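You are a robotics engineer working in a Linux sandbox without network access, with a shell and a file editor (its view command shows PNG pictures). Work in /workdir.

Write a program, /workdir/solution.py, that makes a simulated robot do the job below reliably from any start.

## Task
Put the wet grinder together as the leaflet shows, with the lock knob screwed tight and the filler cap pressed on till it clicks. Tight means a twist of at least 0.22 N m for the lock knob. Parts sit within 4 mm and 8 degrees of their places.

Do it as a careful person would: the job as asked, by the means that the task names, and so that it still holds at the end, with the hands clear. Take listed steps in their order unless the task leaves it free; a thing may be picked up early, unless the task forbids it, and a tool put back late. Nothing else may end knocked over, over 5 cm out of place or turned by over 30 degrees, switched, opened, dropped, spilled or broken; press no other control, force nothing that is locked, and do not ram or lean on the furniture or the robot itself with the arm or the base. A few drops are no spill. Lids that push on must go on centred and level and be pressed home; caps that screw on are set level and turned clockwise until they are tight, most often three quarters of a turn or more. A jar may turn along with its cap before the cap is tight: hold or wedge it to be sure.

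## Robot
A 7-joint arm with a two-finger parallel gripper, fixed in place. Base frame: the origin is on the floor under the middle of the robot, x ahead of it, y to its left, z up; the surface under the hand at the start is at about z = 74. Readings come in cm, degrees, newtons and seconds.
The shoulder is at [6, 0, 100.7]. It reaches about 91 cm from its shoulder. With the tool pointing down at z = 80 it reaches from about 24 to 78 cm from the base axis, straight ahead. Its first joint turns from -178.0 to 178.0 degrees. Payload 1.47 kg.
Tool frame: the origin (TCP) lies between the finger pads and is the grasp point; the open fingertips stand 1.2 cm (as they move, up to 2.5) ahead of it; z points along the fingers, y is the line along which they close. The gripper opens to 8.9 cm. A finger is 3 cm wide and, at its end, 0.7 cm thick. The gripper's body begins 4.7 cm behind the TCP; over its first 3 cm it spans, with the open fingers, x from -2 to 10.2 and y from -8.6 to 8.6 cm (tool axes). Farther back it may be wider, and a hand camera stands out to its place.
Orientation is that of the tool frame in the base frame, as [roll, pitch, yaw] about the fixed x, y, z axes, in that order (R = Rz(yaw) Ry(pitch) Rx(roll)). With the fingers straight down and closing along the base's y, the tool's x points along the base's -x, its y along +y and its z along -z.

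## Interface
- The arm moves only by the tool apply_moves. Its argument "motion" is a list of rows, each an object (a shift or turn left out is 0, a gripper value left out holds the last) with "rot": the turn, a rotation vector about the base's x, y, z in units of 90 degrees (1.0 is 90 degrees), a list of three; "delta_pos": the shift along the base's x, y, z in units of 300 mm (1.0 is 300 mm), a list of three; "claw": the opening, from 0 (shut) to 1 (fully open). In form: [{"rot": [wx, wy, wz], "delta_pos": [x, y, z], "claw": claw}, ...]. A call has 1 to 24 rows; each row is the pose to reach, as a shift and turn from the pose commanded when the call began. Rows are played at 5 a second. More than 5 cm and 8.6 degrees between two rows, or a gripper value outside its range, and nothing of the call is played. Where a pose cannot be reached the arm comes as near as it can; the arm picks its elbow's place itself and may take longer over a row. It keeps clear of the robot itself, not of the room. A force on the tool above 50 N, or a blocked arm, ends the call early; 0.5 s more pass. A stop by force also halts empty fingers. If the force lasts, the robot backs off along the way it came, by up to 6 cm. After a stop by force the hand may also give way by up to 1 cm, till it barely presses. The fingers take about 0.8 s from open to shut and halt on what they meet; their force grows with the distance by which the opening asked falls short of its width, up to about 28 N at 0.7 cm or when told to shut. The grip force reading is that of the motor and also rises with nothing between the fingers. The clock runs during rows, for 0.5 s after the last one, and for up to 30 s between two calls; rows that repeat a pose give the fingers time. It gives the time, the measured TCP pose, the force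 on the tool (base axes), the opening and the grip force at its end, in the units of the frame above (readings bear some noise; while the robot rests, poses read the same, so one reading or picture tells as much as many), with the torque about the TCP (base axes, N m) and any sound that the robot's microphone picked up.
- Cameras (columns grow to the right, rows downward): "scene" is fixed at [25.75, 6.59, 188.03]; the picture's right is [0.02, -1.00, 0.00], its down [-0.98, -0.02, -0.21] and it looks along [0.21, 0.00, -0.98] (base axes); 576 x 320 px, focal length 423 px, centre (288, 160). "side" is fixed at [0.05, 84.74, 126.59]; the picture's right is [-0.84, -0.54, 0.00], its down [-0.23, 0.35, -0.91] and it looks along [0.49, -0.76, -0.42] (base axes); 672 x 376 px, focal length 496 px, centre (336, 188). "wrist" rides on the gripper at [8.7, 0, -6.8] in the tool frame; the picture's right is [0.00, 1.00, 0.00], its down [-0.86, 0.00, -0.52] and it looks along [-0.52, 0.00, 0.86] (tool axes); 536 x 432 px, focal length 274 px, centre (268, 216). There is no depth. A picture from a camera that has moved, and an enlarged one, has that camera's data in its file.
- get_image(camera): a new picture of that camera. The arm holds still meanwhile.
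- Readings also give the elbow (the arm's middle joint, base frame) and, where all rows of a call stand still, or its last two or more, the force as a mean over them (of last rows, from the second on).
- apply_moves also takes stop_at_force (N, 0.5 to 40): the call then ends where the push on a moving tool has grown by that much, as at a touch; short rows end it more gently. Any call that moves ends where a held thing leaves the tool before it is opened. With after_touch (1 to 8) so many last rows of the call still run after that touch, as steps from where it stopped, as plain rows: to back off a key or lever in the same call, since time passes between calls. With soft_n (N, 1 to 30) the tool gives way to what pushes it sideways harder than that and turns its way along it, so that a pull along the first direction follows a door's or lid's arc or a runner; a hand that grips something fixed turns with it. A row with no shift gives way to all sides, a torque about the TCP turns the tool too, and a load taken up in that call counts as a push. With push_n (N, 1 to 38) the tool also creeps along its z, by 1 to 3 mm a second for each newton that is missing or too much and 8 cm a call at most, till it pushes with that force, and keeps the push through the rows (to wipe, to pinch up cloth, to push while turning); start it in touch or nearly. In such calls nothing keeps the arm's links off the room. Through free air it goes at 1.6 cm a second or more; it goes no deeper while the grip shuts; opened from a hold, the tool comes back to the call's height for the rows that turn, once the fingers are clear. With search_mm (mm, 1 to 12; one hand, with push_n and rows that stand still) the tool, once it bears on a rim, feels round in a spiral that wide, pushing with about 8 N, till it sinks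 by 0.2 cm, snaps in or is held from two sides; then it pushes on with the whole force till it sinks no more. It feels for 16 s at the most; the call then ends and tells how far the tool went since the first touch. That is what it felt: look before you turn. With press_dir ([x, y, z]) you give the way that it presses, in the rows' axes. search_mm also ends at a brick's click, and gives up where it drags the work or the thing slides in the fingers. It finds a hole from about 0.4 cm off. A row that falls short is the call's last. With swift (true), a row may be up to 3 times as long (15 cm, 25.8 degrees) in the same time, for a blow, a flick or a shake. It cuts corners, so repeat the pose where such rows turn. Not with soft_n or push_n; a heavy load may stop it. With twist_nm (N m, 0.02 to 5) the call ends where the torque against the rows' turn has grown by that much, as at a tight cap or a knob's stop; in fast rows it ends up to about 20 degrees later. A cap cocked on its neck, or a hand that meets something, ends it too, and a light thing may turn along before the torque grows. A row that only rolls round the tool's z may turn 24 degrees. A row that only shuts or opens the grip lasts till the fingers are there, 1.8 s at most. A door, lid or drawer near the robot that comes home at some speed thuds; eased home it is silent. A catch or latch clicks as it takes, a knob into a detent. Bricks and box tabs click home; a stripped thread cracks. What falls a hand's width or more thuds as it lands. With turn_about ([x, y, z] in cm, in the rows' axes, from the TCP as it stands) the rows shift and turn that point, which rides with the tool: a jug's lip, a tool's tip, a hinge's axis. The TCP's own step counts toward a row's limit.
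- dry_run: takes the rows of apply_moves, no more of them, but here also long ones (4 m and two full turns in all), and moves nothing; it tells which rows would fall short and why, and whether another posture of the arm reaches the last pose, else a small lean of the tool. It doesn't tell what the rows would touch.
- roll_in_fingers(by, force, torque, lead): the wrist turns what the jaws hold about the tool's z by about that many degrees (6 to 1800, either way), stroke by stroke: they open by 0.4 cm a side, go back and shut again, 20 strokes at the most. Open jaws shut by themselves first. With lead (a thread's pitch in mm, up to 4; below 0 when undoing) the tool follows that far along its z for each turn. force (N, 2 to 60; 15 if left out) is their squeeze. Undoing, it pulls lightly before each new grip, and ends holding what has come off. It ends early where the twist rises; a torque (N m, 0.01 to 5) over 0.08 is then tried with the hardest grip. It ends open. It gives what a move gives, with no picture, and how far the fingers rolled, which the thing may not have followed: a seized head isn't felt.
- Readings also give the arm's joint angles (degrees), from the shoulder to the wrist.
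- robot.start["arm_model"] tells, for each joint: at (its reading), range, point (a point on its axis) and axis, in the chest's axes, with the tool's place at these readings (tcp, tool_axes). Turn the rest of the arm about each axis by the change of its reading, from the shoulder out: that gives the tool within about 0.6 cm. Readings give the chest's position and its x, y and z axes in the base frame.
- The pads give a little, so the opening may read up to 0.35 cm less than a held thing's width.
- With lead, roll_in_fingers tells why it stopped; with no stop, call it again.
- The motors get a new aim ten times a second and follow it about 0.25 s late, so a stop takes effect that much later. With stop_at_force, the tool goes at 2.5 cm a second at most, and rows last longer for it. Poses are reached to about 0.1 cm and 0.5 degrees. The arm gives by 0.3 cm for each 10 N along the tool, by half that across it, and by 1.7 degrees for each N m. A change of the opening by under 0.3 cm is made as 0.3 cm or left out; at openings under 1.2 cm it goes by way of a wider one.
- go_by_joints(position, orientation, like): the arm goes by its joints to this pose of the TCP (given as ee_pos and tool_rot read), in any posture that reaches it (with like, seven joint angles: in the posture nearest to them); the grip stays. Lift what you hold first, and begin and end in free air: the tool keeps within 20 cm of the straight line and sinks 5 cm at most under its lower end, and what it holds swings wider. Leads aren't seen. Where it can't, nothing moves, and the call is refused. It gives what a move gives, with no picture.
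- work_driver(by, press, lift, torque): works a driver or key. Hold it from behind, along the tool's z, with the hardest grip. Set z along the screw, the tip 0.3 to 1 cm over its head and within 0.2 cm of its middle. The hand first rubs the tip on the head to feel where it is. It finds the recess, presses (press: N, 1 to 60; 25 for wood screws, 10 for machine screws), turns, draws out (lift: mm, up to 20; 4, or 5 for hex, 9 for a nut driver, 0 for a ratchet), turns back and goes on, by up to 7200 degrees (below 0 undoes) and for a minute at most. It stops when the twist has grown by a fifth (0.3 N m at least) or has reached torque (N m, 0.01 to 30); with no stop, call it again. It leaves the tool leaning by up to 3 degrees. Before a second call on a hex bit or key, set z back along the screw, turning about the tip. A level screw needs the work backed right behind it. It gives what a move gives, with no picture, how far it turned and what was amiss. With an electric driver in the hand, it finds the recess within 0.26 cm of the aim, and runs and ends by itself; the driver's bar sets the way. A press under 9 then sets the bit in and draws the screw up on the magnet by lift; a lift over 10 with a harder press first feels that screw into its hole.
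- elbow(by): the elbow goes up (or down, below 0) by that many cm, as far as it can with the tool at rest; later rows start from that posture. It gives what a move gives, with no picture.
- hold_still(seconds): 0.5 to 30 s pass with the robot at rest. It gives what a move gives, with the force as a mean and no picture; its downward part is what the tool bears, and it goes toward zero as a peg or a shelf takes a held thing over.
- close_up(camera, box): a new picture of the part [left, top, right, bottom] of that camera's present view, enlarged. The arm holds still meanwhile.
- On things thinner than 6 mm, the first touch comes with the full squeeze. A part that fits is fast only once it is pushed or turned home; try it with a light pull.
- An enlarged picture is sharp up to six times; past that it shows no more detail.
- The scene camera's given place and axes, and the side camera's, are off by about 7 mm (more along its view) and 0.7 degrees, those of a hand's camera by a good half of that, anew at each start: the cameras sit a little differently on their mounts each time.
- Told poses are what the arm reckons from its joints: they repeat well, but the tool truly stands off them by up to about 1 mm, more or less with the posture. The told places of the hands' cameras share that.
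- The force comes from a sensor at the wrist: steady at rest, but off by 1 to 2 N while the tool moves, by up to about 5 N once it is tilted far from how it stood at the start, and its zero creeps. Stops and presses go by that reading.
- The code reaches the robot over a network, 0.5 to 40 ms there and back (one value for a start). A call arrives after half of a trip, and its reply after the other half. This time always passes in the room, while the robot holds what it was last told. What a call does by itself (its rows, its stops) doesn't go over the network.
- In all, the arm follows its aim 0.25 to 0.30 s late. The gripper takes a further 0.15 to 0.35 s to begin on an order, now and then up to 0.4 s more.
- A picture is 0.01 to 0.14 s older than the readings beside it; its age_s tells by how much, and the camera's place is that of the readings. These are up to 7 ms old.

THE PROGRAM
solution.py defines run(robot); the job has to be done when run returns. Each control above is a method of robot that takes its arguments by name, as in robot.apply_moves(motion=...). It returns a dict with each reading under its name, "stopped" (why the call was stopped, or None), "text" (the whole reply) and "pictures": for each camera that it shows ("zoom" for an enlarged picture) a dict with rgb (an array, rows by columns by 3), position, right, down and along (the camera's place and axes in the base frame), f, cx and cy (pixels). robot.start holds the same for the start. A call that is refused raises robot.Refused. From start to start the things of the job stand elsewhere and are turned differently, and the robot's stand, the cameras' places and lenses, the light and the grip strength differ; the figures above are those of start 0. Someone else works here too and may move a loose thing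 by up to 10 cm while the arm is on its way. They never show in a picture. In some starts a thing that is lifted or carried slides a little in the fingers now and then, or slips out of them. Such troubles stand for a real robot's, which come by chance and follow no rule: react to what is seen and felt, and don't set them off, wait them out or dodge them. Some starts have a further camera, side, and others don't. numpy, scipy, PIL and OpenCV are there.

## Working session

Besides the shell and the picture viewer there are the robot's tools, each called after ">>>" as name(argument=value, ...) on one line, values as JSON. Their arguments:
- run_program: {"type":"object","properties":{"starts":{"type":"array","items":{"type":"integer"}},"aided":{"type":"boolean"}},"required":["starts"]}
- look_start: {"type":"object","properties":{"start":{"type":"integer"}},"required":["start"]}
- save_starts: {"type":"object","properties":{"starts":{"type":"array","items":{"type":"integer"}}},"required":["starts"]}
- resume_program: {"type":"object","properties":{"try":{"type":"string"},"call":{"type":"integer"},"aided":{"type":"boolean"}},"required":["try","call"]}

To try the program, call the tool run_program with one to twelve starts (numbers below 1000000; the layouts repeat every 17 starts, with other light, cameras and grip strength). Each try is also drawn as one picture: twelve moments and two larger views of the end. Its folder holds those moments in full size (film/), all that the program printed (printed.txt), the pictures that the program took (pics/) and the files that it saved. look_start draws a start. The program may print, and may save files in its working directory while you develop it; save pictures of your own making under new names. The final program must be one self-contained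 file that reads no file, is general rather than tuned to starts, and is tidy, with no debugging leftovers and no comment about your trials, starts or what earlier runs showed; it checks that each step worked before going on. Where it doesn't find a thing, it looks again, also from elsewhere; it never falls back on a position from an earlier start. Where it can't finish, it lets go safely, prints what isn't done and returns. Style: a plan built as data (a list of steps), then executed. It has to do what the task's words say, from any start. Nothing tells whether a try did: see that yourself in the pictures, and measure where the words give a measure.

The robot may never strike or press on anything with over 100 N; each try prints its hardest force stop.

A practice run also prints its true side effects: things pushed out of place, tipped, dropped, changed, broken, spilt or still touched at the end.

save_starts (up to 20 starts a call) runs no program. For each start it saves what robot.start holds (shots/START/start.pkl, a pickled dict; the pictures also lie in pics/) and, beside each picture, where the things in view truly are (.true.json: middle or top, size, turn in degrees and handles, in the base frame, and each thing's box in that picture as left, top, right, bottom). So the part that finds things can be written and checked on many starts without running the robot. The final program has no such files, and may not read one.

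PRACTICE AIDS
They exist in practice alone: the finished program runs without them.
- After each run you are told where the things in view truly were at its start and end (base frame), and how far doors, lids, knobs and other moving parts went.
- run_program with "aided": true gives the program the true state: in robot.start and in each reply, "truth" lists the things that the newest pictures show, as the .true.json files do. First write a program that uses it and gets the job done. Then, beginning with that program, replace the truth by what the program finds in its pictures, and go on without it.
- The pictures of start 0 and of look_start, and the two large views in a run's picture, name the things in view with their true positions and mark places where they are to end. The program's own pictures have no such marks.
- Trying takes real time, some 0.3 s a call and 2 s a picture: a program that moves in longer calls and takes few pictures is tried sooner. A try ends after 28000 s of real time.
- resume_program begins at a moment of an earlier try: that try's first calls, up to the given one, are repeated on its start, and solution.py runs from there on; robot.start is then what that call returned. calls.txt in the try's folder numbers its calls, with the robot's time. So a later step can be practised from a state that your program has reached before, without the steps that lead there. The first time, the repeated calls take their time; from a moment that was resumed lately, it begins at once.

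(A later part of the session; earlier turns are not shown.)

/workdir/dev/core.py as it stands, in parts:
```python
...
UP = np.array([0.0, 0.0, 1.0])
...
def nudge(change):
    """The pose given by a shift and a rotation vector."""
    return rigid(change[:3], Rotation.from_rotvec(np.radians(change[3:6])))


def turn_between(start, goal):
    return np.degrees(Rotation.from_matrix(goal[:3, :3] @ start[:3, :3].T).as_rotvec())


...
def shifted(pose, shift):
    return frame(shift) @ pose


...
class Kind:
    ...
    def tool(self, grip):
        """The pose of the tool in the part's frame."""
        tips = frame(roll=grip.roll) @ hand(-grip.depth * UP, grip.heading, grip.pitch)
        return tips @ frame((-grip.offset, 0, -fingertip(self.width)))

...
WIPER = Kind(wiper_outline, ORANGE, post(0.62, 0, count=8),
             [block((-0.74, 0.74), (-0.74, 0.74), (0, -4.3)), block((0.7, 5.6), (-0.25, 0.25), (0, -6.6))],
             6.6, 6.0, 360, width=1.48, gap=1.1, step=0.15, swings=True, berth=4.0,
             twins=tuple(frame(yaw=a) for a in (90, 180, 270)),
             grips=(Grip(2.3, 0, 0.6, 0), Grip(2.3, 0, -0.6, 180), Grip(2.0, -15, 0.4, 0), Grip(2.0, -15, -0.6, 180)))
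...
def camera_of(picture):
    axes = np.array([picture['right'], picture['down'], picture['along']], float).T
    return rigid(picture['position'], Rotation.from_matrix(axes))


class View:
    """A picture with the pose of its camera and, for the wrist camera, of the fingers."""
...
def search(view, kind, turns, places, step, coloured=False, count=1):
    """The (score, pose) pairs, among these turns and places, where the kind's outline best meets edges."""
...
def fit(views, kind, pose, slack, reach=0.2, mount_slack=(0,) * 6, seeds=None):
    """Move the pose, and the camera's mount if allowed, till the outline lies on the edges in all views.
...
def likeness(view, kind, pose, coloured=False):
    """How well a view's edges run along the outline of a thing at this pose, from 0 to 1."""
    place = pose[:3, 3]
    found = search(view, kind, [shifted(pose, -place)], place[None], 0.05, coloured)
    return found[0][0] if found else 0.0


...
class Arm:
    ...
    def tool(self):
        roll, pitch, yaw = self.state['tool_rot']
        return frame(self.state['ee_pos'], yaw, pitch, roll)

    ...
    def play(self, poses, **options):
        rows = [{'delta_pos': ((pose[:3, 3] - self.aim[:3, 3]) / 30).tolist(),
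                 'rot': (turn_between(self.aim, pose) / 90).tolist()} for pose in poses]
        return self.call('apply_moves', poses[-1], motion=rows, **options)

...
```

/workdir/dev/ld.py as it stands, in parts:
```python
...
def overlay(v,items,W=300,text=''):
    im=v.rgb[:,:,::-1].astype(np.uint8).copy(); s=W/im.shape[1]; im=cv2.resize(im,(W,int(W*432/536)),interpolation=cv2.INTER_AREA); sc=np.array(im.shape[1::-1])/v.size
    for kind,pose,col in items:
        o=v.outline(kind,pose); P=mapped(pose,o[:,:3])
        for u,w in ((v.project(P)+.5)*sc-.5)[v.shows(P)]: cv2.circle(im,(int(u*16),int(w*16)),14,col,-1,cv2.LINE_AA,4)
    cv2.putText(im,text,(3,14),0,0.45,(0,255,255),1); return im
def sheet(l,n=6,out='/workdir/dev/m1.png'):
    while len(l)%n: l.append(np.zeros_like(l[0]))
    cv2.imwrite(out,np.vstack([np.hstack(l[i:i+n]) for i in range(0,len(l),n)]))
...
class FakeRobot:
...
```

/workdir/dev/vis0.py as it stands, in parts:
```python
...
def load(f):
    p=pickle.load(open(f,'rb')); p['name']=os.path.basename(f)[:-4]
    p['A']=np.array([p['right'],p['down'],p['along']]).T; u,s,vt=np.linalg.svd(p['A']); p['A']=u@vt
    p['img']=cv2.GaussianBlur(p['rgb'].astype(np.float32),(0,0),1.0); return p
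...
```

>>> run_program(starts=[144,145,146,147,148,149,150,151,152,153,154,155])

```text
start 144: the program ran to its end; ended at 908 s after 512 calls; force stops 0; side effects: none; picture: runs/071_start144/film.png
truly, at the start (base frame, cm): wet grinder middle [32.6, 41.1, 85.6], turned -41.0 degrees; drive ring middle [56.0, 35.6, 75.0], turned -48.0 degrees; grinder drum middle [9.0, 54.2, 79.4], turned -38.0 degrees; nylon washer middle [63.6, 27.0, 75.4], turned -48.0 degrees; roller holder middle [50.3, 28.5, 77.3], turned -48.0 degrees; roller stone middle [38.3, 19.3, 78.2], turned -48.0 degrees; batter wiper middle [43.8, 23.7, 77.7], turned -138.0 degrees; roller stone middle [44.5, 12.4, 78.2], turned -48.0 degrees; batter wiper middle [49.1, 17.7, 77.7], turned -138.0 degrees; pressure plate middle [56.8, 21.9, 75.2], turned -48.0 degrees; steel spring middle [59.8, 30.5, 75.3], turned -48.0 degrees; drum lid middle [25.0, 75.0, 77.9], turned -51.0 degrees; lock knob middle [61.9, 40.2, 75.5], turned -48.0 degrees; filler cap middle [68.0, 32.9, 75.1], turned -48.0 degrees; teal tray middle [52.9, 25.5, 76.7], turned -48.0 degrees
truly, at the end (base frame, cm): wet grinder middle [32.6, 41.1, 85.6], turned -41.0 degrees; grinder drum middle [29.4, 37.4, 88.1], turned -48.0 degrees; roller holder middle [29.4, 37.4, 89.4], turned -42.0 degrees; roller stone middle [25.6, 40.6, 88.3], turned 141.0 degrees; batter wiper middle [33.4, 41.9, 88.1], turned -42.0 degrees; roller stone middle [33.3, 34.1, 88.3], turned -39.0 degrees; batter wiper middle [25.5, 32.8, 88.1], turned 138.0 degrees; pressure plate middle [29.4, 37.3, 93.2], turned -11.0 degrees; drum lid middle [29.3, 37.5, 96.6], turned -69.0 degrees; lock knob middle [29.4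, 37.4, 97.0], turned -66.0 degrees; filler cap middle [29.4, 37.5, 100.2], turned 115.0 degrees
place filler cap: the arm fell short of its aim or touched something

start 145: the program ran to its end; ended at 945 s after 546 calls; force stops 0; side effects: none; picture: runs/071_start145/film.png
truly, at the start (base frame, cm): wet grinder middle [53.2, 6.3, 85.6], turned -89.0 degrees; drive ring middle [63.5, -13.9, 75.0], turned -91.0 degrees; grinder drum middle [44.5, 32.0, 79.4], turned -91.0 degrees; nylon washer middle [63.4, -25.4, 75.4], turned -91.0 degrees; roller holder middle [54.5, -15.3, 77.3], turned -91.0 degrees; roller stone middle [39.5, -14.0, 78.2], turned -91.0 degrees; batter wiper middle [46.5, -14.4, 77.7], turned 179.0 degrees; roller stone middle [39.4, -23.3, 78.2], turned -91.0 degrees; batter wiper middle [46.4, -22.4, 77.7], turned 179.0 degrees; pressure plate middle [54.9, -24.5, 75.2], turned -91.0 degrees; steel spring middle [62.9, -20.2, 75.3], turned -91.0 degrees; drum lid middle [69.0, 31.7, 77.9], turned -82.0 degrees; lock knob middle [71.0, -14.5, 75.5], turned -91.0 degrees; filler cap middle [70.6, -24.0, 75.1], turned -91.0 degrees; teal tray middle [54.4, -19.3, 76.7], turned -91.0 degrees
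truly, at the end (base frame, cm): wet grinder middle [53.2, 6.3, 85.6], turned -89.0 degrees; grinder drum middle [48.3, 6.1, 88.1], turned -137.0 degrees; nylon washer middle [48.3, 6.2, 91.3], turned -6.0 degrees; roller holder middle [48.3, 6.2, 89.4], turned -89.0 degrees; roller stone middle [48.0, 11.3, 88.3], turned 94.0 degrees; batter wiper middle [54.3, 6.3, 88.1], turned -89.0 degrees; roller stone middle [48.5, 1.1, 88.3], turned -85.0 degrees; batter wiper middle [42.3, 6.1, 88.1], turned 91.0 degrees; pressure plate middle [48.2, 6.2, 93.2], turned -63.0 degrees; drum lid middle [48.4, 6.2, 96.6], turned -98.0 degrees; lock knob middle [48.3, 6.2, 97.0], turned -121.0 degrees; filler cap middle [48.4, 6.2, 100.1], turned 79.0 degrees
place first stone: it slipped out of the fingers

start 146: the program ran to its end; ended at 927 s after 528 calls; force stops 0; side effects: none; picture: runs/071_start146/film.png
truly, at the start (base frame, cm): wet grinder middle [39.2, -29.9, 85.6], turned -135.0 degrees; drive ring middle [31.8, -50.9, 75.0], turned -135.0 degrees; grinder drum middle [51.5, -5.4, 79.4], turned -132.0 degrees; nylon washer middle [23.7, -59.0, 75.4], turned -135.0 degrees; roller holder middle [24.4, -45.6, 77.3], turned -135.0 degrees; roller stone middle [14.6, -34.2, 78.2], turned -135.0 degrees; batter wiper middle [19.3, -39.4, 77.7], turned 135.0 degrees; roller stone middle [8.0, -40.8, 78.2], turned -135.0 degrees; batter wiper middle [13.6, -45.1, 77.7], turned 135.0 degrees; pressure plate middle [18.2, -52.5, 75.2], turned -135.0 degrees; steel spring middle [27.0, -55.0, 75.3], turned -135.0 degrees; drum lid middle [70.4, -22.4, 77.9], turned -144.0 degrees; lock knob middle [36.8, -56.6, 75.5], turned -135.0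 degrees; filler cap middle [29.8, -63.1, 75.1], turned -135.0 degrees; teal tray middle [21.6, -48.4, 76.7], turned -135.0 degrees
truly, at the end (base frame, cm): wet grinder middle [39.2, -29.9, 85.6], turned -135.0 degrees; grinder drum middle [35.8, -26.5, 88.1], turned 176.0 degrees; roller holder middle [35.7, -26.4, 89.4], turned -135.0 degrees; roller stone middle [32.2, -30.1, 88.3], turned -133.0 degrees; batter wiper middle [39.9, -30.7, 88.1], turned -135.0 degrees; roller stone middle [39.2, -22.6, 88.3], turned 48.0 degrees; batter wiper middle [31.5, -22.2, 88.1], turned 45.0 degrees; pressure plate middle [35.7, -26.4, 93.2], turned -99.0 degrees; steel spring middle [35.7, -26.5, 94.9], turned -111.0 degrees; drum lid middle [35.8, -26.4, 96.6], turned -165.0 degrees; lock knob middle [35.7, -26.4, 97.0], turned -159.0 degrees; filler cap middle [35.8, -26.4, 100.1], turned 24.0 degrees
survey bench: not found: grinder

start 147: the program ran to its end; ended at 905 s after 516 calls; force stops 0; side effects: none; picture: runs/071_start147/film.png
truly, at the start (base frame, cm): wet grinder middle [48.4, -29.7, 85.6], turned -134.0 degrees; drive ring middle [37.8, -51.6, 75.0], turned -136.0 degrees; grinder drum middle [58.0, -4.9, 79.4], turned -135.0 degrees; nylon washer middle [29.5, -59.6, 75.4], turned -136.0 degrees; roller holder middle [30.5, -46.2, 77.3], turned -136.0 degrees; roller stone middle [20.9, -34.6, 78.2], turned -136.0 degrees; batter wiper middle [25.5, -39.9, 77.7], turned 134.0 degrees; roller stone middle [14.2, -41.1, 78.2], turned -136.0 degrees; batter wiper middle [19.7, -45.5, 77.7], turned 134.0 degrees; pressure plate middle [24.2, -52.9, 75.2], turned -136.0 degrees; steel spring middle [32.9, -55.7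, 75.3], turned -136.0 degrees; drum lid middle [78.9, -21.3, 77.9], turned -125.0 degrees; lock knob middle [42.7, -57.4, 75.5], turned -136.0 degrees; filler cap middle [35.6, -63.8, 75.1], turned -136.0 degrees; teal tray middle [27.6, -49.0, 76.7], turned -136.0 degrees
truly, at the end (base frame, cm): wet grinder middle [48.4, -29.8, 85.6], turned -134.0 degrees; drive ring middle [45.0, -26.3, 82.1], turned -13.0 degrees; grinder drum middle [44.9, -26.4, 88.1], turned -177.0 degrees; roller holder middle [44.9, -26.3, 89.4], turned -135.0 degrees; roller stone middle [41.4, -30.1, 88.3], turned -132.0 degrees; batter wiper middle [49.2, -30.6, 88.1], turned -135.0 degrees; roller stone middle [48.4, -22.6, 88.3], turned 48.0 degrees; batter wiper middle [40.7, -22.1, 88.1], turned 45.0 degrees; pressure plate middle [44.9, -26.4, 93.2], turned -103.0 degrees; steel spring middle [45.0, -26.3, 94.9], turned -105.0 degrees; drum lid middle [45.0, -26.3, 96.6], turned -140.0 degrees; lock knob middle [44.9, -26.3, 97.0], turned -167.0 degrees; filler cap middle [45.0, -26.3, 100.1], turned -19.0 degrees

start 148: the program ran to its end; ended at 854 s after 504 calls; force stops 0; side effects: none; picture: runs/071_start148/film.png
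truly, at the start (base frame, cm): wet grinder middle [51.2, 10.8, 85.6], turned -86.0 degrees; drive ring middle [59.9, -9.1, 75.0], turned -88.0 degrees; grinder drum middle [40.2, 39.6, 79.4], turned -87.0 degrees; nylon washer middle [60.2, -20.6, 75.4], turned -88.0 degrees; roller holder middle [50.9, -10.9, 77.3], turned -88.0 degrees; roller stone middle [35.9, -10.2, 78.2], turned -88.0 degrees; batter wiper middle [42.9, -10.3, 77.7], turned -178.0 degrees; roller stone middle [36.1, -19.5, 78.2], turned -88.0 degrees; batter wiper middle [43.1, -18.3, 77.7], turned -178.0 degrees; pressure plate middle [51.7, -20.1, 75.2], turned -88.0 degrees; steel spring middle [59.5, -15.4, 75.3], turned -88.0 degrees; drum lid middle [64.4, 40.3, 77.9], turned -87.0 degrees; lock knob middle [67.4, -9.4, 75.5], turned -88.0 degrees; filler cap middle [67.3, -18.9, 75.1], turned -88.0 degrees; teal tray middle [51.0, -14.9, 76.7], turned -88.0 degrees
truly, at the end (base frame, cm): wet grinder middle [51.2, 10.8, 85.6], turned -86.0 degrees; drive ring middle [46.4, 10.5, 82.1], turned 9.0 degrees; grinder drum middle [46.3, 10.4, 88.1], turned -129.0 degrees; roller holder middle [46.3, 10.4, 89.4], turned -86.0 degrees; roller stone middle [46.8, 5.4, 88.3], turned -84.0 degrees; batter wiper middle [52.3, 10.9, 88.1], turned -86.0 degrees; roller stone middle [45.9, 15.5, 88.3], turned 96.0 degrees; batter wiper middle [40.4, 10.0, 88.1], turned 94.0 degrees; pressure plate middle [46.3, 10.5, 93.2], turned -56.0 degrees; steel spring middle [46.3, 10.5, 94.9], turned -56.0 degrees; drum lid middle [46.3, 10.5, 96.6], turned -110.0 degrees; lock knob middle [46.3, 10.5, 97.0], turned -169.0 degrees; filler cap middle [46.3, 10.5, 100.1], turned 77.0 degrees
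place lock knob: it is not where it was

start 149: the program ran to its end; ended at 887 s after 507 calls; force stops 0; side effects: none; picture: runs/071_start149/film.png
truly, at the start (base frame, cm): wet grinder middle [60.4, 2.2, 85.6], turned -87.0 degrees; drive ring middle [68.5, -19.1, 75.0], turned -92.0 degrees; grinder drum middle [49.9, 28.8, 79.4], turned -83.0 degrees; nylon washer middle [68.1, -30.6, 75.4], turned -92.0 degrees; roller holder middle [59.5, -20.2, 77.3], turned -92.0 degrees; roller stone middle [44.5, -18.5, 78.2], turned -92.0 degrees; batter wiper middle [51.5, -19.1, 77.7], turned 178.0 degrees; roller stone middle [44.1, -27.8, 78.2], turned -92.0 degrees; batter wiper middle [51.2, -27.1, 77.7], turned 178.0 degrees; pressure plate middle [59.6, -29.5, 75.2], turned -92.0 degrees; steel spring middle [67.8, -25.4, 75.3], turned -92.0 degrees; drum lid middle [74.6, 28.2, 77.9], turned -92.0 degrees; lock knob middle [76.0, -19.9, 75.5], turned -92.0 degrees; filler cap middle [75.3, -29.4, 75.1], turned -92.0 degrees; teal tray middle [59.3, -24.2, 76.7], turned -92.0 degrees
truly, at the end (base frame, cm): wet grinder middle [60.4, 2.2, 85.6], turned -87.0 degrees; drive ring middle [55.5, 2.0, 82.1], turned -42.0 degrees; grinder drum middle [55.5, 1.9, 88.1], turned -106.0 degrees; roller holder middle [55.5, 2.0, 89.4], turned -86.0 degrees; roller stone middle [55.0, 7.1, 88.3], turned 96.0 degrees; batter wiper middle [61.4, 2.4, 88.1], turned -86.0 degrees; roller stone middle [55.9, -3.1, 88.3], turned -84.0 degrees; batter wiper middle [49.5, 1.6, 88.1], turned 94.0 degrees; pressure plate middle [55.5, 2.0, 93.2], turned -68.0 degrees; drum lid middle [55.6, 1.9, 96.6], turned -113.0 degrees; lock knob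 middle [55.4, 2.0, 97.0], turned -172.0 degrees; filler cap middle [55.6, 1.9, 100.2], turned -36.0 degrees

start 150: the program ran to its end; ended at 908 s after 527 calls; force stops 0; side effects: none; picture: runs/071_start150/film.png
truly, at the start (base frame, cm): wet grinder middle [29.4, 45.5, 85.6], turned -43.0 degrees; drive ring middle [51.2, 37.9, 75.0], turned -44.0 degrees; grinder drum middle [6.1, 57.0, 79.4], turned -41.0 degrees; nylon washer middle [59.5, 30.0, 75.4], turned -44.0 degrees; roller holder middle [46.1, 30.4, 77.3], turned -44.0 degrees; roller stone middle [34.9, 20.3, 78.2], turned -44.0 degrees; batter wiper middle [40.0, 25.2, 77.7], turned -134.0 degrees; roller stone middle [41.6, 13.9, 78.2], turned -44.0 degrees; batter wiper middle [45.7, 19.6, 77.7], turned -134.0 degrees; pressure plate middle [53.0, 24.4, 75.2], turned -44.0 degrees; steel spring middle [55.4, 33.2, 75.3], turned -44.0 degrees; drum lid middle [21.4, 78.1, 77.9], turned -45.0 degrees; lock knob middle [56.7, 43.0, 75.5], turned -44.0 degrees; filler cap middle [63.4, 36.2, 75.1], turned -44.0 degrees; teal tray middle [48.9, 27.6, 76.7], turned -44.0 degrees
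truly, at the end (base frame, cm): wet grinder middle [29.4, 45.5, 85.6], turned -43.0 degrees; grinder drum middle [26.0, 41.9, 88.1], turned -69.0 degrees; roller holder middle [26.0, 41.9, 89.4], turned -42.0 degrees; roller stone middle [29.8, 38.5, 88.3], turned -41.0 degrees; batter wiper middle [30.0, 46.3, 88.1], turned -42.0 degrees; roller stone middle [22.2, 45.2, 88.3], turned 140.0 degrees; batter wiper middle [21.9, 37.4, 88.1], turned 138.0 degrees; pressure plate middle [26.0, 41.9, 93.2], turned -6.0 degrees; steel spring middle [26.0, 41.9, 94.9], turned -17.0 degrees; drum lid middle [26.0, 41.9, 96.6], turned -58.0 degrees; lock knob middle [26.0, 41.8, 97.0], turned -67.0 degrees; filler cap middle [26.0, 41.9, 100.1], turned 123.0 degrees

start 151: the program ran to its end; ended at 883 s after 509 calls; force stops 0; side effects: none; picture: runs/071_start151/film.png
truly, at the start (base frame, cm): wet grinder middle [50.0, 8.4, 85.6], turned -92.0 degrees; drive ring middle [59.5, -13.8, 75.0], turned -89.0 degrees; grinder drum middle [39.5, 33.7, 79.4], turned -92.0 degrees; nylon washer middle [59.7, -25.3, 75.4], turned -89.0 degrees; roller holder middle [50.5, -15.4, 77.3], turned -89.0 degrees; roller stone middle [35.5, -14.5, 78.2], turned -89.0 degrees; batter wiper middle [42.5, -14.8, 77.7], turned -179.0 degrees; roller stone middle [35.7, -23.8, 78.2], turned -89.0 degrees; batter wiper middle [42.6, -22.8, 77.7], turned -179.0 degrees; pressure plate middle [51.2, -24.6, 75.2], turned -89.0 degrees; steel spring middle [59.1, -20.1, 75.3], turned -89.0 degrees; drum lid middle [65.9, 35.1, 77.9], turned -76.0 degrees; lock knob middle [67.0, -14.2, 75.5], turned -89.0 degrees; filler cap middle [66.9, -23.7, 75.1],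 turned -89.0 degrees; teal tray middle [50.6, -19.4, 76.7], turned -89.0 degrees
truly, at the end (base frame, cm): wet grinder middle [50.0, 8.4, 85.6], turned -92.0 degrees; drive ring middle [45.1, 8.4, 82.1], turned 6.0 degrees; grinder drum middle [45.1, 8.5, 88.1], turned -134.0 degrees; roller holder middle [45.1, 8.5, 89.4], turned -92.0 degrees; roller stone middle [45.1, 3.4, 88.3], turned -89.0 degrees; batter wiper middle [51.1, 8.3, 88.1], turned -92.0 degrees; roller stone middle [45.1, 13.6, 88.3], turned 91.0 degrees; batter wiper middle [39.1, 8.7, 88.1], turned 88.0 degrees; pressure plate middle [45.1, 8.5, 93.2], turned -60.0 degrees; steel spring middle [45.0, 8.5, 94.9], turned -104.0 degrees; drum lid middle [45.1, 8.5, 96.6], turned -95.0 degrees; lock knob middle [45.1, 8.5, 97.0], turned -116.0 degrees; filler cap middle [45.1, 8.5, 100.1], turned 71.0 degrees
place spring: it is not where it was

start 152: the program ran to its end; ended at 912 s after 536 calls; force stops 0; side effects: none; picture: runs/071_start152/film.png
truly, at the start (base frame, cm): wet grinder middle [42.3, 36.4, 85.6], turned -48.0 degrees; drive ring middle [61.5, 28.3, 75.0], turned -45.0 degrees; grinder drum middle [17.4, 45.6, 79.4], turned -44.0 degrees; nylon washer middle [69.7, 20.2, 75.4], turned -45.0 degrees; roller holder middle [56.2, 20.9, 77.3], turned -45.0 degrees; roller stone middle [44.8, 11.0, 78.2], turned -45.0 degrees; batter wiper middle [50.0, 15.8, 77.7], turned -135.0 degrees; roller stone middle [51.4, 4.5, 78.2], turned -45.0 degrees; batter wiper middle [55.7, 10.1, 77.7], turned -135.0 degrees; pressure plate middle [63.1, 14.7, 75.2], turned -45.0 degrees; steel spring middle [65.6, 23.5, 75.3], turned -45.0 degrees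; drum lid middle [33.1, 69.0, 77.9], turned -23.0 degrees; lock knob middle [67.2, 33.2, 75.5], turned -45.0 degrees; filler cap middle [73.7, 26.3, 75.1], turned -45.0 degrees; teal tray middle [59.0, 18.0, 76.7], turned -45.0 degrees
truly, at the end (base frame, cm): wet grinder middle [42.3, 36.4, 85.6], turned -48.0 degrees; drive ring middle [38.7, 33.1, 82.1], turned 92.0 degrees; grinder drum middle [38.7, 33.1, 88.1], turned -73.0 degrees; roller holder middle [38.7, 33.1, 89.4], turned -48.0 degrees; roller stone middle [42.2, 29.4, 88.3], turned -46.0 degrees; batter wiper middle [43.1, 37.1, 88.1], turned -48.0 degrees; roller stone middle [35.2, 36.8, 88.3], turned 134.0 degrees; batter wiper middle [34.2, 29.1, 88.1], turned 132.0 degrees; pressure plate middle [38.7, 33.1, 93.2], turned -13.0 degrees; steel spring middle [38.6, 33.0, 94.9], turned -24.0 degrees; drum lid middle [38.7, 33.1, 96.6], turned -42.0 degrees; filler cap middle [38.7, 33.1, 100.1], turned 9.0 degrees

start 153: the program ran to its end; ended at 886 s after 509 calls; force stops 0; side effects: none; picture: runs/071_start153/film.png
truly, at the start (base frame, cm): wet grinder middle [49.3, 10.5, 85.6], turned -87.0 degrees; drive ring middle [60.3, -9.5, 75.0], turned -91.0 degrees; grinder drum middle [39.8, 37.6, 79.4], turned -88.0 degrees; nylon washer middle [60.2, -21.0, 75.4], turned -91.0 degrees; roller holder middle [51.3, -10.9, 77.3], turned -91.0 degrees; roller stone middle [36.3, -9.6, 78.2], turned -91.0 degrees; batter wiper middle [43.3, -10.0, 77.7], turned 179.0 degrees; roller stone middle [36.2, -18.9, 78.2], turned -91.0 degrees; batter wiper middle [43.2, -18.0, 77.7], turned 179.0 degrees; pressure plate middle [51.7, -20.1, 75.2], turned -91.0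 degrees; steel spring middle [59.8, -15.8, 75.3], turned -91.0 degrees; drum lid middle [63.5, 37.2, 77.9], turned -94.0 degrees; lock knob middle [67.8, -10.1, 75.5], turned -91.0 degrees; filler cap middle [67.4, -19.6, 75.1], turned -91.0 degrees; teal tray middle [51.3, -14.9, 76.7], turned -91.0 degrees
truly, at the end (base frame, cm): wet grinder middle [49.3, 10.5, 85.6], turned -87.0 degrees; grinder drum middle [44.4, 10.3, 88.1], turned -129.0 degrees; roller holder middle [44.3, 10.2, 89.4], turned -88.0 degrees; roller stone middle [44.7, 5.1, 88.3], turned -85.0 degrees; batter wiper middle [50.3, 10.5, 88.1], turned -88.0 degrees; roller stone middle [44.0, 15.3, 88.3], turned 96.0 degrees; batter wiper middle [38.4, 9.9, 88.1], turned 92.0 degrees; pressure plate middle [44.3, 10.2, 93.2], turned -56.0 degrees; steel spring middle [44.4, 10.3, 94.9], turned -59.0 degrees; drum lid middle [44.5, 10.3, 96.6], turned -108.0 degrees; lock knob middle [44.3, 10.3, 97.0], turned -122.0 degrees; filler cap middle [44.5, 10.3, 100.1], turned -30.0 degrees

start 154: the program ran to its end; ended at 1173 s after 455 calls; force stops 0; side effects: none; picture: runs/071_start154/film.png
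truly, at the start (base frame, cm): wet grinder middle [45.0, 17.9, 85.6], turned -85.0 degrees; drive ring middle [55.1, -4.4, 75.0], turned -88.0 degrees; grinder drum middle [34.5, 42.5, 79.4], turned -90.0 degrees; nylon washer middle [55.5, -15.9, 75.4], turned -88.0 degrees; roller holder middle [46.2, -6.2, 77.3], turned -88.0 degrees; roller stone middle [31.1, -5.5, 78.2], turned -88.0 degrees; batter wiper middle [38.1, -5.7, 77.7], turned -178.0 degrees; roller stone middle [31.4, -14.8, 78.2], turned -88.0 degrees; batter wiper middle [38.4, -13.7, 77.7], turned -178.0 degrees; pressure plate middle [47.0, -15.4, 75.2], turned -88.0 degrees; steel spring middle [54.8, -10.7, 75.3], turned -88.0 degrees; drum lid middle [59.9, 45.4, 77.9], turned -85.0 degrees; lock knob middle [62.6, -4.6, 75.5], turned -88.0 degrees; filler cap middle [62.6, -14.1, 75.1], turned -88.0 degrees; teal tray middle [46.3, -10.2, 76.7], turned -88.0 degrees
truly, at the end (base frame, cm): wet grinder middle [45.0, 17.9, 85.6], turned -85.0 degrees; drive ring middle [40.1, 17.5, 82.1], turned 10.0 degrees; grinder drum middle [40.1, 17.5, 88.1], turned -119.0 degrees; nylon washer middle [40.1, 17.5, 91.3], turned 15.0 degrees; roller holder middle [40.1, 17.5, 89.4], turned -86.0 degrees; roller stone middle [40.4, 12.2, 88.3], turned -87.0 degrees; batter wiper middle [46.1, 17.9, 88.1], turned -86.0 degrees; roller stone middle [39.7, 22.5, 88.3], turned 94.0 degrees; batter wiper middle [33.7, 17.1, 93.5], turned 98.0 degrees; pressure plate middle [47.0, -15.4, 75.2], turned -88.0 degrees; steel spring middle [54.8, -10.7, 75.3], turned -88.0 degrees; drum lid middle [59.9, 45.4, 77.9], turned -85.0 degrees; lock knob middle [62.6, -4.6, 75.5], turned -88.0 degrees; filler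 cap middle [62.6, -14.1, 75.1], turned -88.0 degrees
place second wiper: it does not sit in its place
place second wiper: not found: first wiper
place second wiper: not found: first wiper
place second wiper: not found: first wiper
place second wiper: not found: first wiper
Giving up: could not place the second wiper.  Not done: place second wiper, place pressure plate, place spring, place lock knob, tighten lock knob, place lid, place filler cap, press filler cap

start 155: the program ran to its end; ended at 913 s after 540 calls; force stops 0; side effects: none; picture: runs/071_start155/film.png
truly, at the start (base frame, cm): wet grinder middle [36.6, -33.9, 85.6], turned -137.0 degrees; drive ring middle [31.8, -58.0, 75.0], turned -135.0 degrees; grinder drum middle [50.9, -12.0, 79.4], turned -135.0 degrees; nylon washer middle [23.7, -66.1, 75.4], turned -135.0 degrees; roller holder middle [24.4, -52.7, 77.3], turned -135.0 degrees; roller stone middle [14.6, -41.3, 78.2], turned -135.0 degrees; batter wiper middle [19.3, -46.5, 77.7], turned 135.0 degrees; roller stone middle [8.0, -47.9, 78.2], turned -135.0 degrees; batter wiper middle [13.6, -52.1, 77.7], turned 135.0 degrees; pressure plate middle [18.2, -59.5, 75.2], turned -135.0 degrees; steel spring middle [27.0, -62.1, 75.3], turned -135.0 degrees; drum lid middle [71.0, -28.5, 77.9], turned -138.0 degrees; lock knob middle [36.8, -63.6, 75.5], turned -135.0 degrees; filler cap middle [29.8, -70.2, 75.1], turned -135.0 degrees; teal tray middle [21.6, -55.5, 76.7], turned -135.0 degrees
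truly, at the end (base frame, cm): wet grinder middle [36.6, -33.9, 85.6], turned -137.0 degrees; grinder drum middle [33.2, -30.4, 88.1], turned -155.0 degrees; roller holder middle [33.2, -30.3, 89.4], turned -136.0 degrees; roller stone middle [36.8, -26.7, 88.3], turned 46.0 degrees; batter wiper middle [37.4, -34.7, 88.1], turned -136.0 degrees; roller stone middle [29.7, -33.9, 88.3], turned -133.0 degrees; batter wiper middle [29.0, -26.1, 88.1], turned 44.0 degrees; pressure plate middle [33.2, -30.3, 93.2], turned -107.0 degrees; steel spring middle [33.1, -30.3, 94.9], turned -116.0 degrees; drum lid middle [33.2, -30.3, 96.6], turned -161.0 degrees; filler cap middle [33.2, -30.3, 100.1], turned -78.0 degrees
place second stone: it does not sit in its place
```

```bash
cd /workdir/dev; cat > pm.py <<'E'
import sys,glob
from PIL import Image, ImageDraw
d=glob.glob('/workdir/runs/%03d_start%s'%tuple(map(int,sys.argv[1].split(':'))))[0]; a,b=int(sys.argv[2]),int(sys.argv[3]); W=int(sys.argv[4]) if len(sys.argv)>4 else 320
fs=[f for f in sorted(glob.glob(d+'/pics/*.png')) if a<=int(f.split('/')[-1][:3])<=b]
H=W*432//536; c=1600//W; n=len(fs); im=Image.new('RGB',(W*c,H*((n+c-1)//c)))
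for k,f in enumerate(fs):
    t=Image.open(f).convert('RGB').resize((W,H)); ImageDraw.Draw(t).text((3,3),f.split('/')[-1],fill='yellow'); im.paste(t,(k%c*W,k//c*H))
im.save('/workdir/dev/m1.png'); print(n)
E
ls ../runs/071_start154/pics/*.png | sed 's/.*\///; s/.png//' | tr '\n' ' ' | cut -c600-; python pm.py 71:154 268 345
```

```text
zoom 275_zoom 281_zoom 286_zoom 288_zoom 293_zoom 301_zoom 305_wrist 306_zoom 311_zoom 317_zoom 322_zoom 324_zoom 329_zoom 335_zoom 339_zoom 342_zoom 347_zoom 349_zoom 353_zoom 362_zoom 364_zoom 367_zoom 369_zoom 371_wrist 372_zoom 375_zoom 377_zoom 379_zoom 381_zoom 384_zoom 386_zoom 388_zoom 390_zoom 394_zoom 396_zoom 398_zoom 404_zoom 406_zoom 408_wrist 409_zoom 411_zoom 414_zoom 416_zoom 418_zoom 420_zoom 422_zoom 425_zoom 427_zoom 430_zoom 432_zoom 435_zoom 440_zoom 442_zoom 444_wrist 445_zoom 447_zoom 450_zoom 452_zoom 454_zoom 456_zoom 458_zoom 460_zoom 463_zoom 466_zoom 468_zoom 470_zoom 476_zoom 478_zoom 480_wrist 481_zoom 483_zoom 485_zoom 487_zoom 490_zoom 492_zoom 494_zoom 496_zoom 498_zoom 501_zoom 504_zoom 506_zoom 
18
```

View /workdir/dev/m1.png

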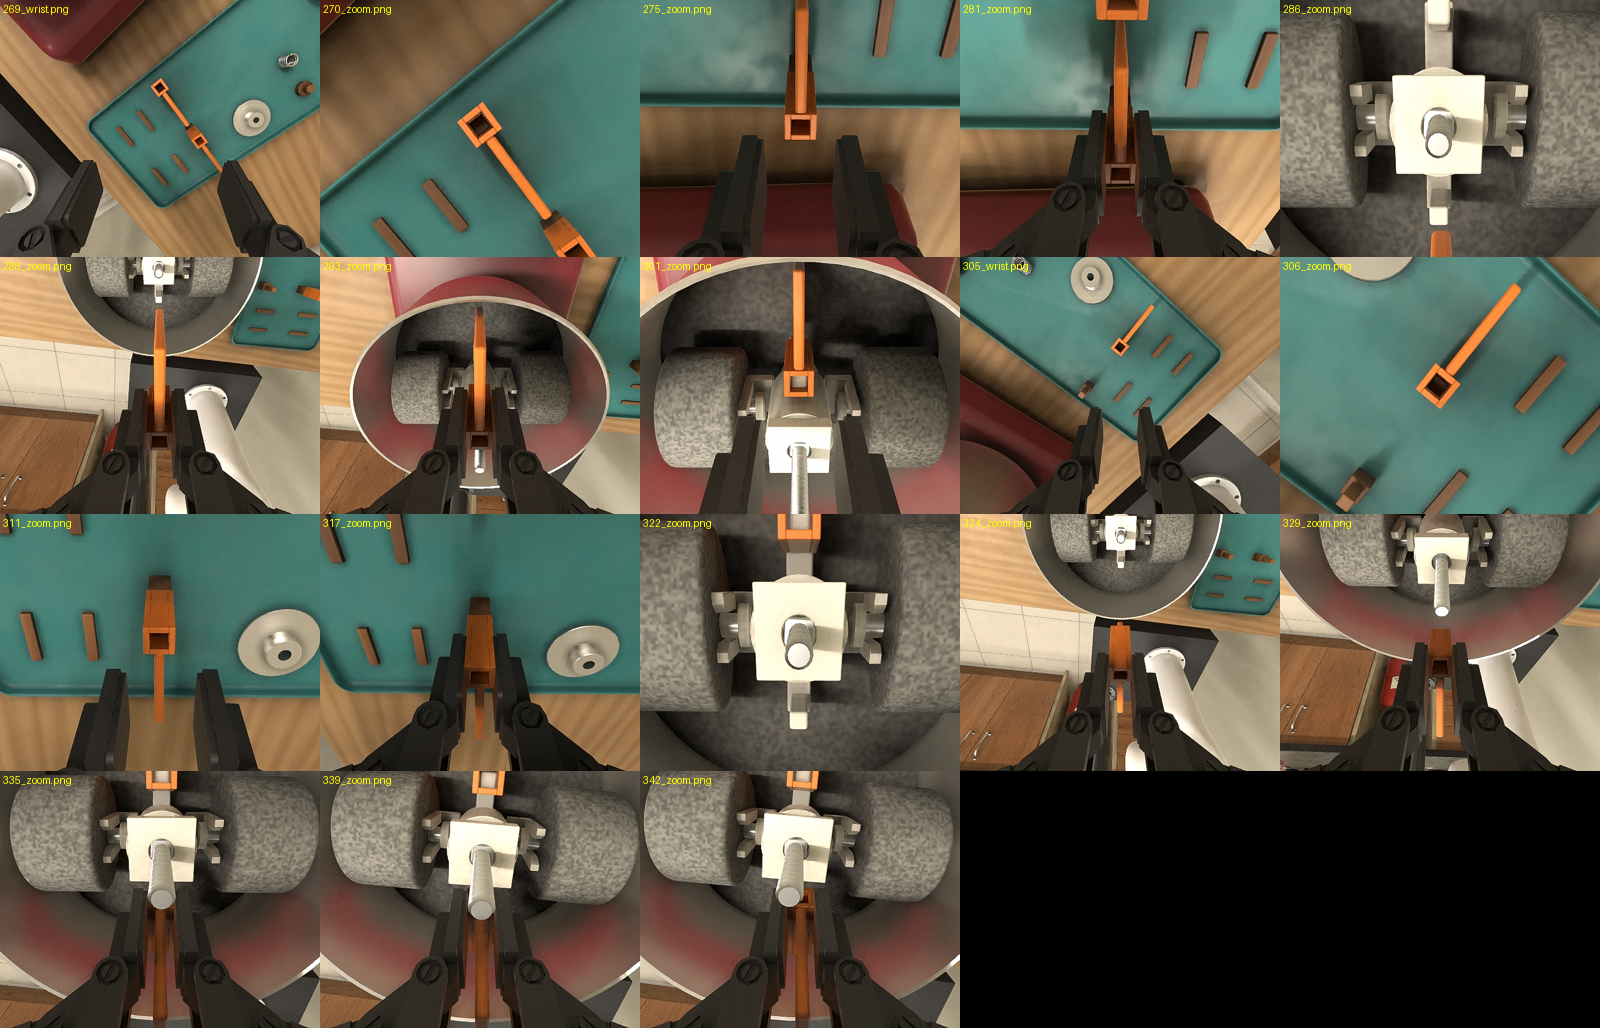

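```bash
cd /workdir/dev; python pm.py 71:154 329 377 400; sed -n 318,375p ../runs/071_start154/calls.txt | sed 's/apply_moves/mv/; s/ s / /' | tr '\n' ';'
```

```text
15
318 588.4 mv;319 589.7 mv;320 589.8 close_up;321 591.4 mv;322 591.4 close_up;323 592.6 mv;324 594.6 mv;325 594.6 close_up;326 596.6 mv;327 596.7 close_up;328 599.5 mv;329 599.5 get_image;330 599.6 close_up;331 610.8 mv;332 610.8 close_up;333 618.9 mv;334 618.9 close_up;335 628.9 mv;336 628.9 close_up;337 639.3 mv;338 639.3 close_up;339 647.7 mv;340 647.8 close_up;341 655.7 mv;342 655.7 close_up;343 666.2 mv;344 666.2 close_up;345 677.7 mv;346 677.8 close_up;347 683.6 mv;348 688.4 mv;349 688.4 close_up;350 701.5 mv;351 701.5 close_up;352 713.3 mv;353 713.3 close_up;354 715.4 mv;355 717.1 mv;356 727.9 mv;357 732.0 go_by_joints;358 732.0 close_up;359 744.0 mv;360 744.0 close_up;361 747.2 mv;362 747.3 get_image;363 747.3 close_up;364 758.5 mv;365 758.5 close_up;366 767.0 mv;367 767.0 close_up;368 777.1 mv;369 777.1 close_up;370 787.5 mv;371 787.5 close_up;372 795.9 mv;373 795.9 close_up;374 803.7 mv;375 803.8 close_up;
```

View /workdir/dev/m1.png

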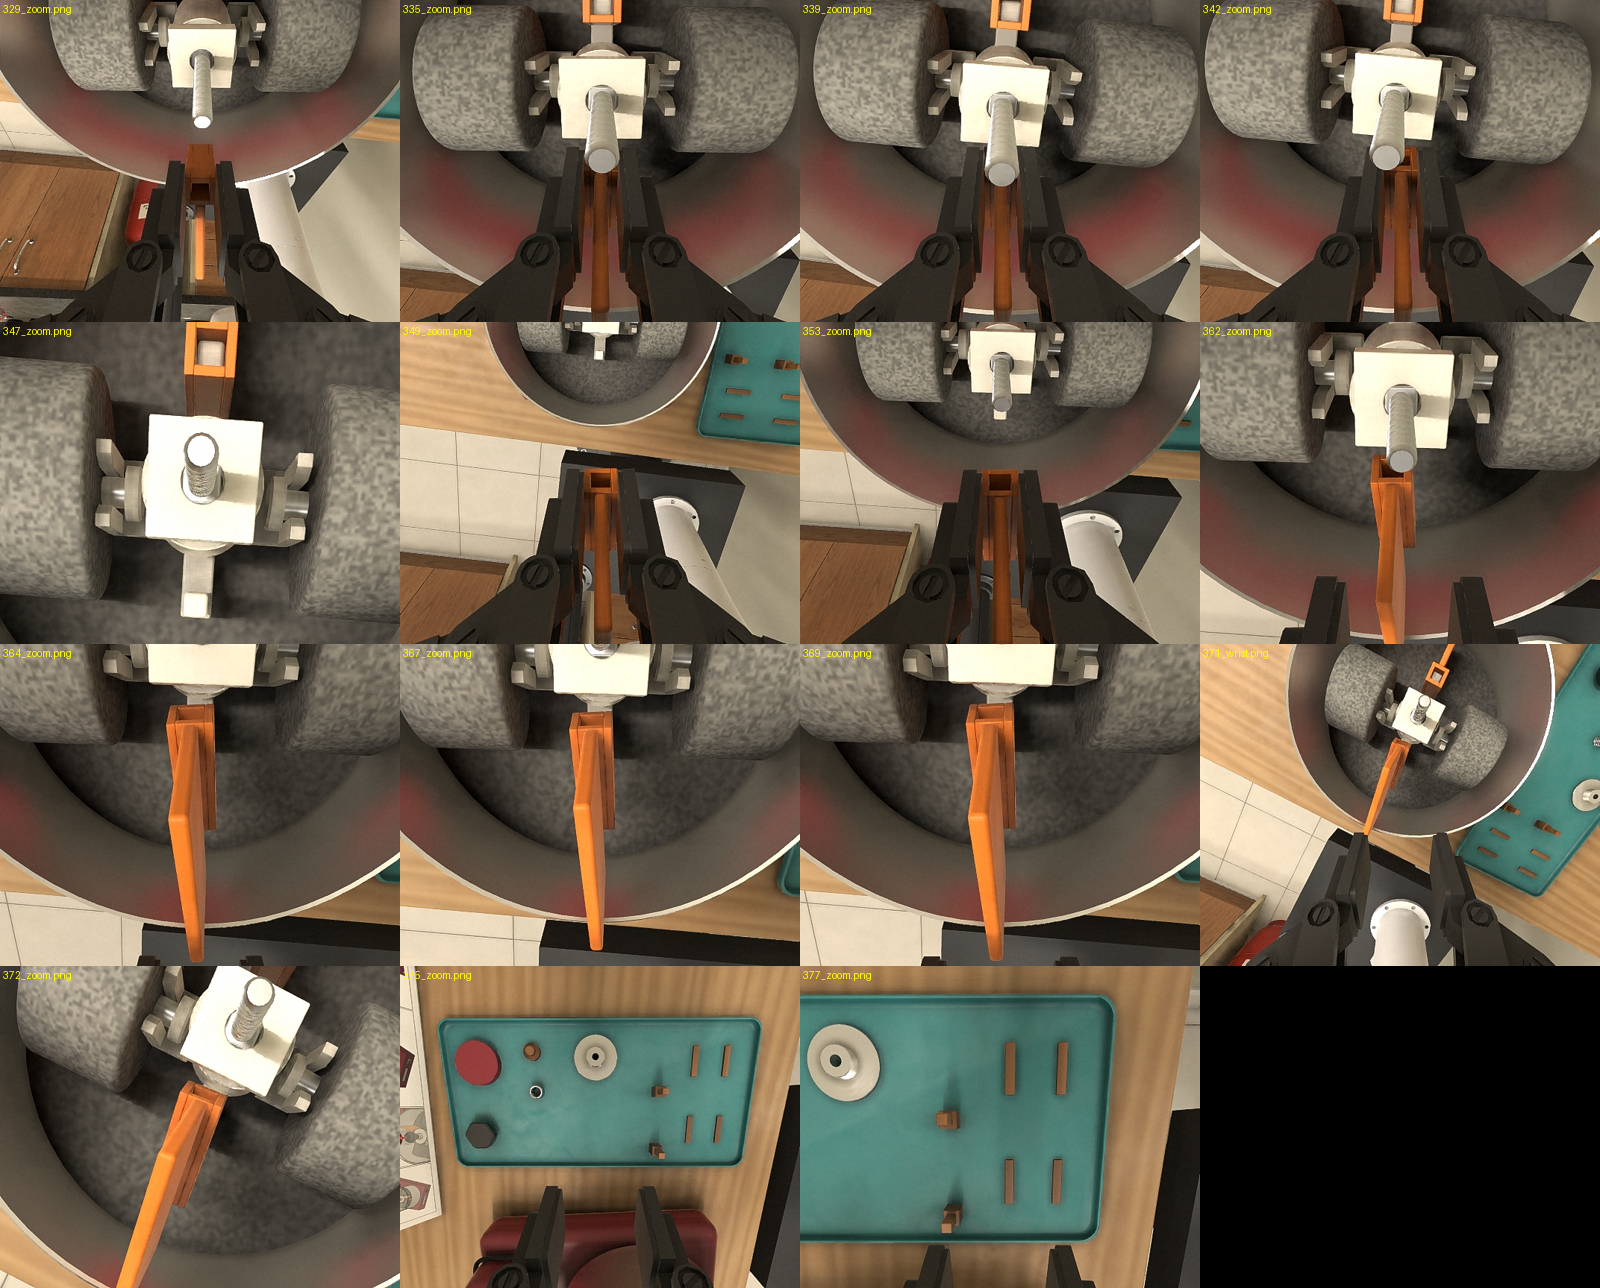

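```bash
cd /workdir/dev; cat > t36.py <<'E'
from ld import *
import json
from PIL import Image
d='/workdir/runs/071_start154/pics/'
def pic(n):
    j=json.load(open(d+n+'.json')); j['rgb']=np.array(Image.open(d+n+'.png').convert('RGB')); return j
j=pic('000_wrist'); print({k:v for k,v in j.items() if k!='rgb'})
S=pickle.load(open('/workdir/shots/0/start.pkl','rb')); a=Arm(FakeRobot()); lens=a.lens
ims=[]
for n in ('281_zoom','288_zoom','293_zoom','317_zoom','324_zoom','329_zoom','335_zoom','339_zoom','342_zoom','349_zoom','353_zoom'):
    j=pic(n); cam=camera_of(j); tool=cam@inv(lens); v=View(j,cam,tool,1.4)
    g=WIPER.grips[0] if int(n[:3])>300 else WIPER.grips[1]
    best=None
    for g in WIPER.grips[:2]:
        before=tool@inv(WIPER.tool(g)); place=before[:3,3]; across=tool[:3,1]
        plane=(place+np.arange(-2.5,1.5,0.06)[:,None,None]*UP+np.arange(-2.5,2.5,0.06)[None,:,None]*tool[:3,0]).reshape(-1,3)
        turns=[nudge([0,0,0,*an*across])@shifted(before,-place) for an in range(-70,71,3)]
        for s,p in search(v,WIPER,turns,plane,0.1):
            p,q,_=fit([v],WIPER,p,(0.2,0.2,0.3,3,3,2),0.15); m=q*likeness(v,WIPER,p)
            if best is None or m>best[0]: best=(m,p,before)
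    m,p,before=best; rel=inv(before)@p
    print(n,'tool',tool[:3,3],Rotation.from_matrix(tool[:3,:3]).as_euler('xyz',degrees=True),'merit %.2f'%m,'shift',rel[:3,3],'turn',turn_between(np.eye(4),rel))
    ims.append(overlay(v,[(WIPER,p,(0,255,0))],400,n))
sheet(ims,4)
E
python t36.py
```

```text
{'position': [29.93, -6.72, 116.89], 'right': [-0.0009, 1.0, -0.0015], 'down': [0.8557, 0.0015, 0.5175], 'along': [0.5175, -0.0007, -0.8557], 'f': 273.5, 'cx': 268.0, 'cy': 216.0, 'age_s': 0.014}
281_zoom tool [38.05 -3.77 81.13] [179.96  -0.21 -87.74] merit 0.46 shift [-0.05 -0.02  0.26] turn [0.15 1.28 0.23]
288_zoom tool [ 33.59  16.66 108.41] [179.89  -0.06   7.37] merit 0.49 shift [ 0.13 -0.02  0.31] turn [-0.11  1.41  0.2 ]
293_zoom tool [44.36 18.11 98.05] [179.88  -1.05   7.36] merit 0.62 shift [-2.42  0.01  1.47] turn [  0.04 -25.95   0.01]
317_zoom tool [ 38.41 -11.76  81.1 ] [-179.97   -0.08   92.03] merit 0.43 shift [ 0.02 -0.04  0.35] turn [ 0.04 -0.25 -0.02]
324_zoom tool [ 33.26  16.58 108.41] [-179.66    0.32    7.6 ] merit 0.49 shift [-0.07 -0.03 -0.74] turn [ 0.11 11.39 -0.1 ]
329_zoom tool [36.62 17.15 99.64] [-179.78   11.14    7.62] merit 0.42 shift [ 0.61 -0.   -1.4 ] turn [  0.11 -13.39  -0.66]
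335_zoom tool [36.2  17.05 94.3 ] [-179.73  -13.79    7.5 ] merit 0.21 shift [-0.62  0.02 -1.56] turn [  0.72 -70.71  -0.81]
339_zoom tool [36.49 17.   94.31] [-179.58  -13.1     9.41] merit 0.19 shift [ 0.41  0.04 -2.46] turn [ 0.85 59.4  -0.53]
342_zoom tool [36.19 16.62 94.26] [-179.39  -14.07    8.81] merit 0.41 shift [-0.76 -0.01 -0.6 ] turn [ 1.53 48.14 -0.51]
349_zoom tool [ 30.75  16.22 110.11] [-179.8   -13.14    7.66] merit 0.55 shift [-2.18  0.06 -1.24] turn [ 1.52 55.06 -0.58]
353_zoom tool [ 36.51  17.27 100.96] [179.83  -1.16   5.61] merit 0.29 shift [ 2.02 -0.01 -1.22] turn [ 0.2  -8.09 -0.08]
```

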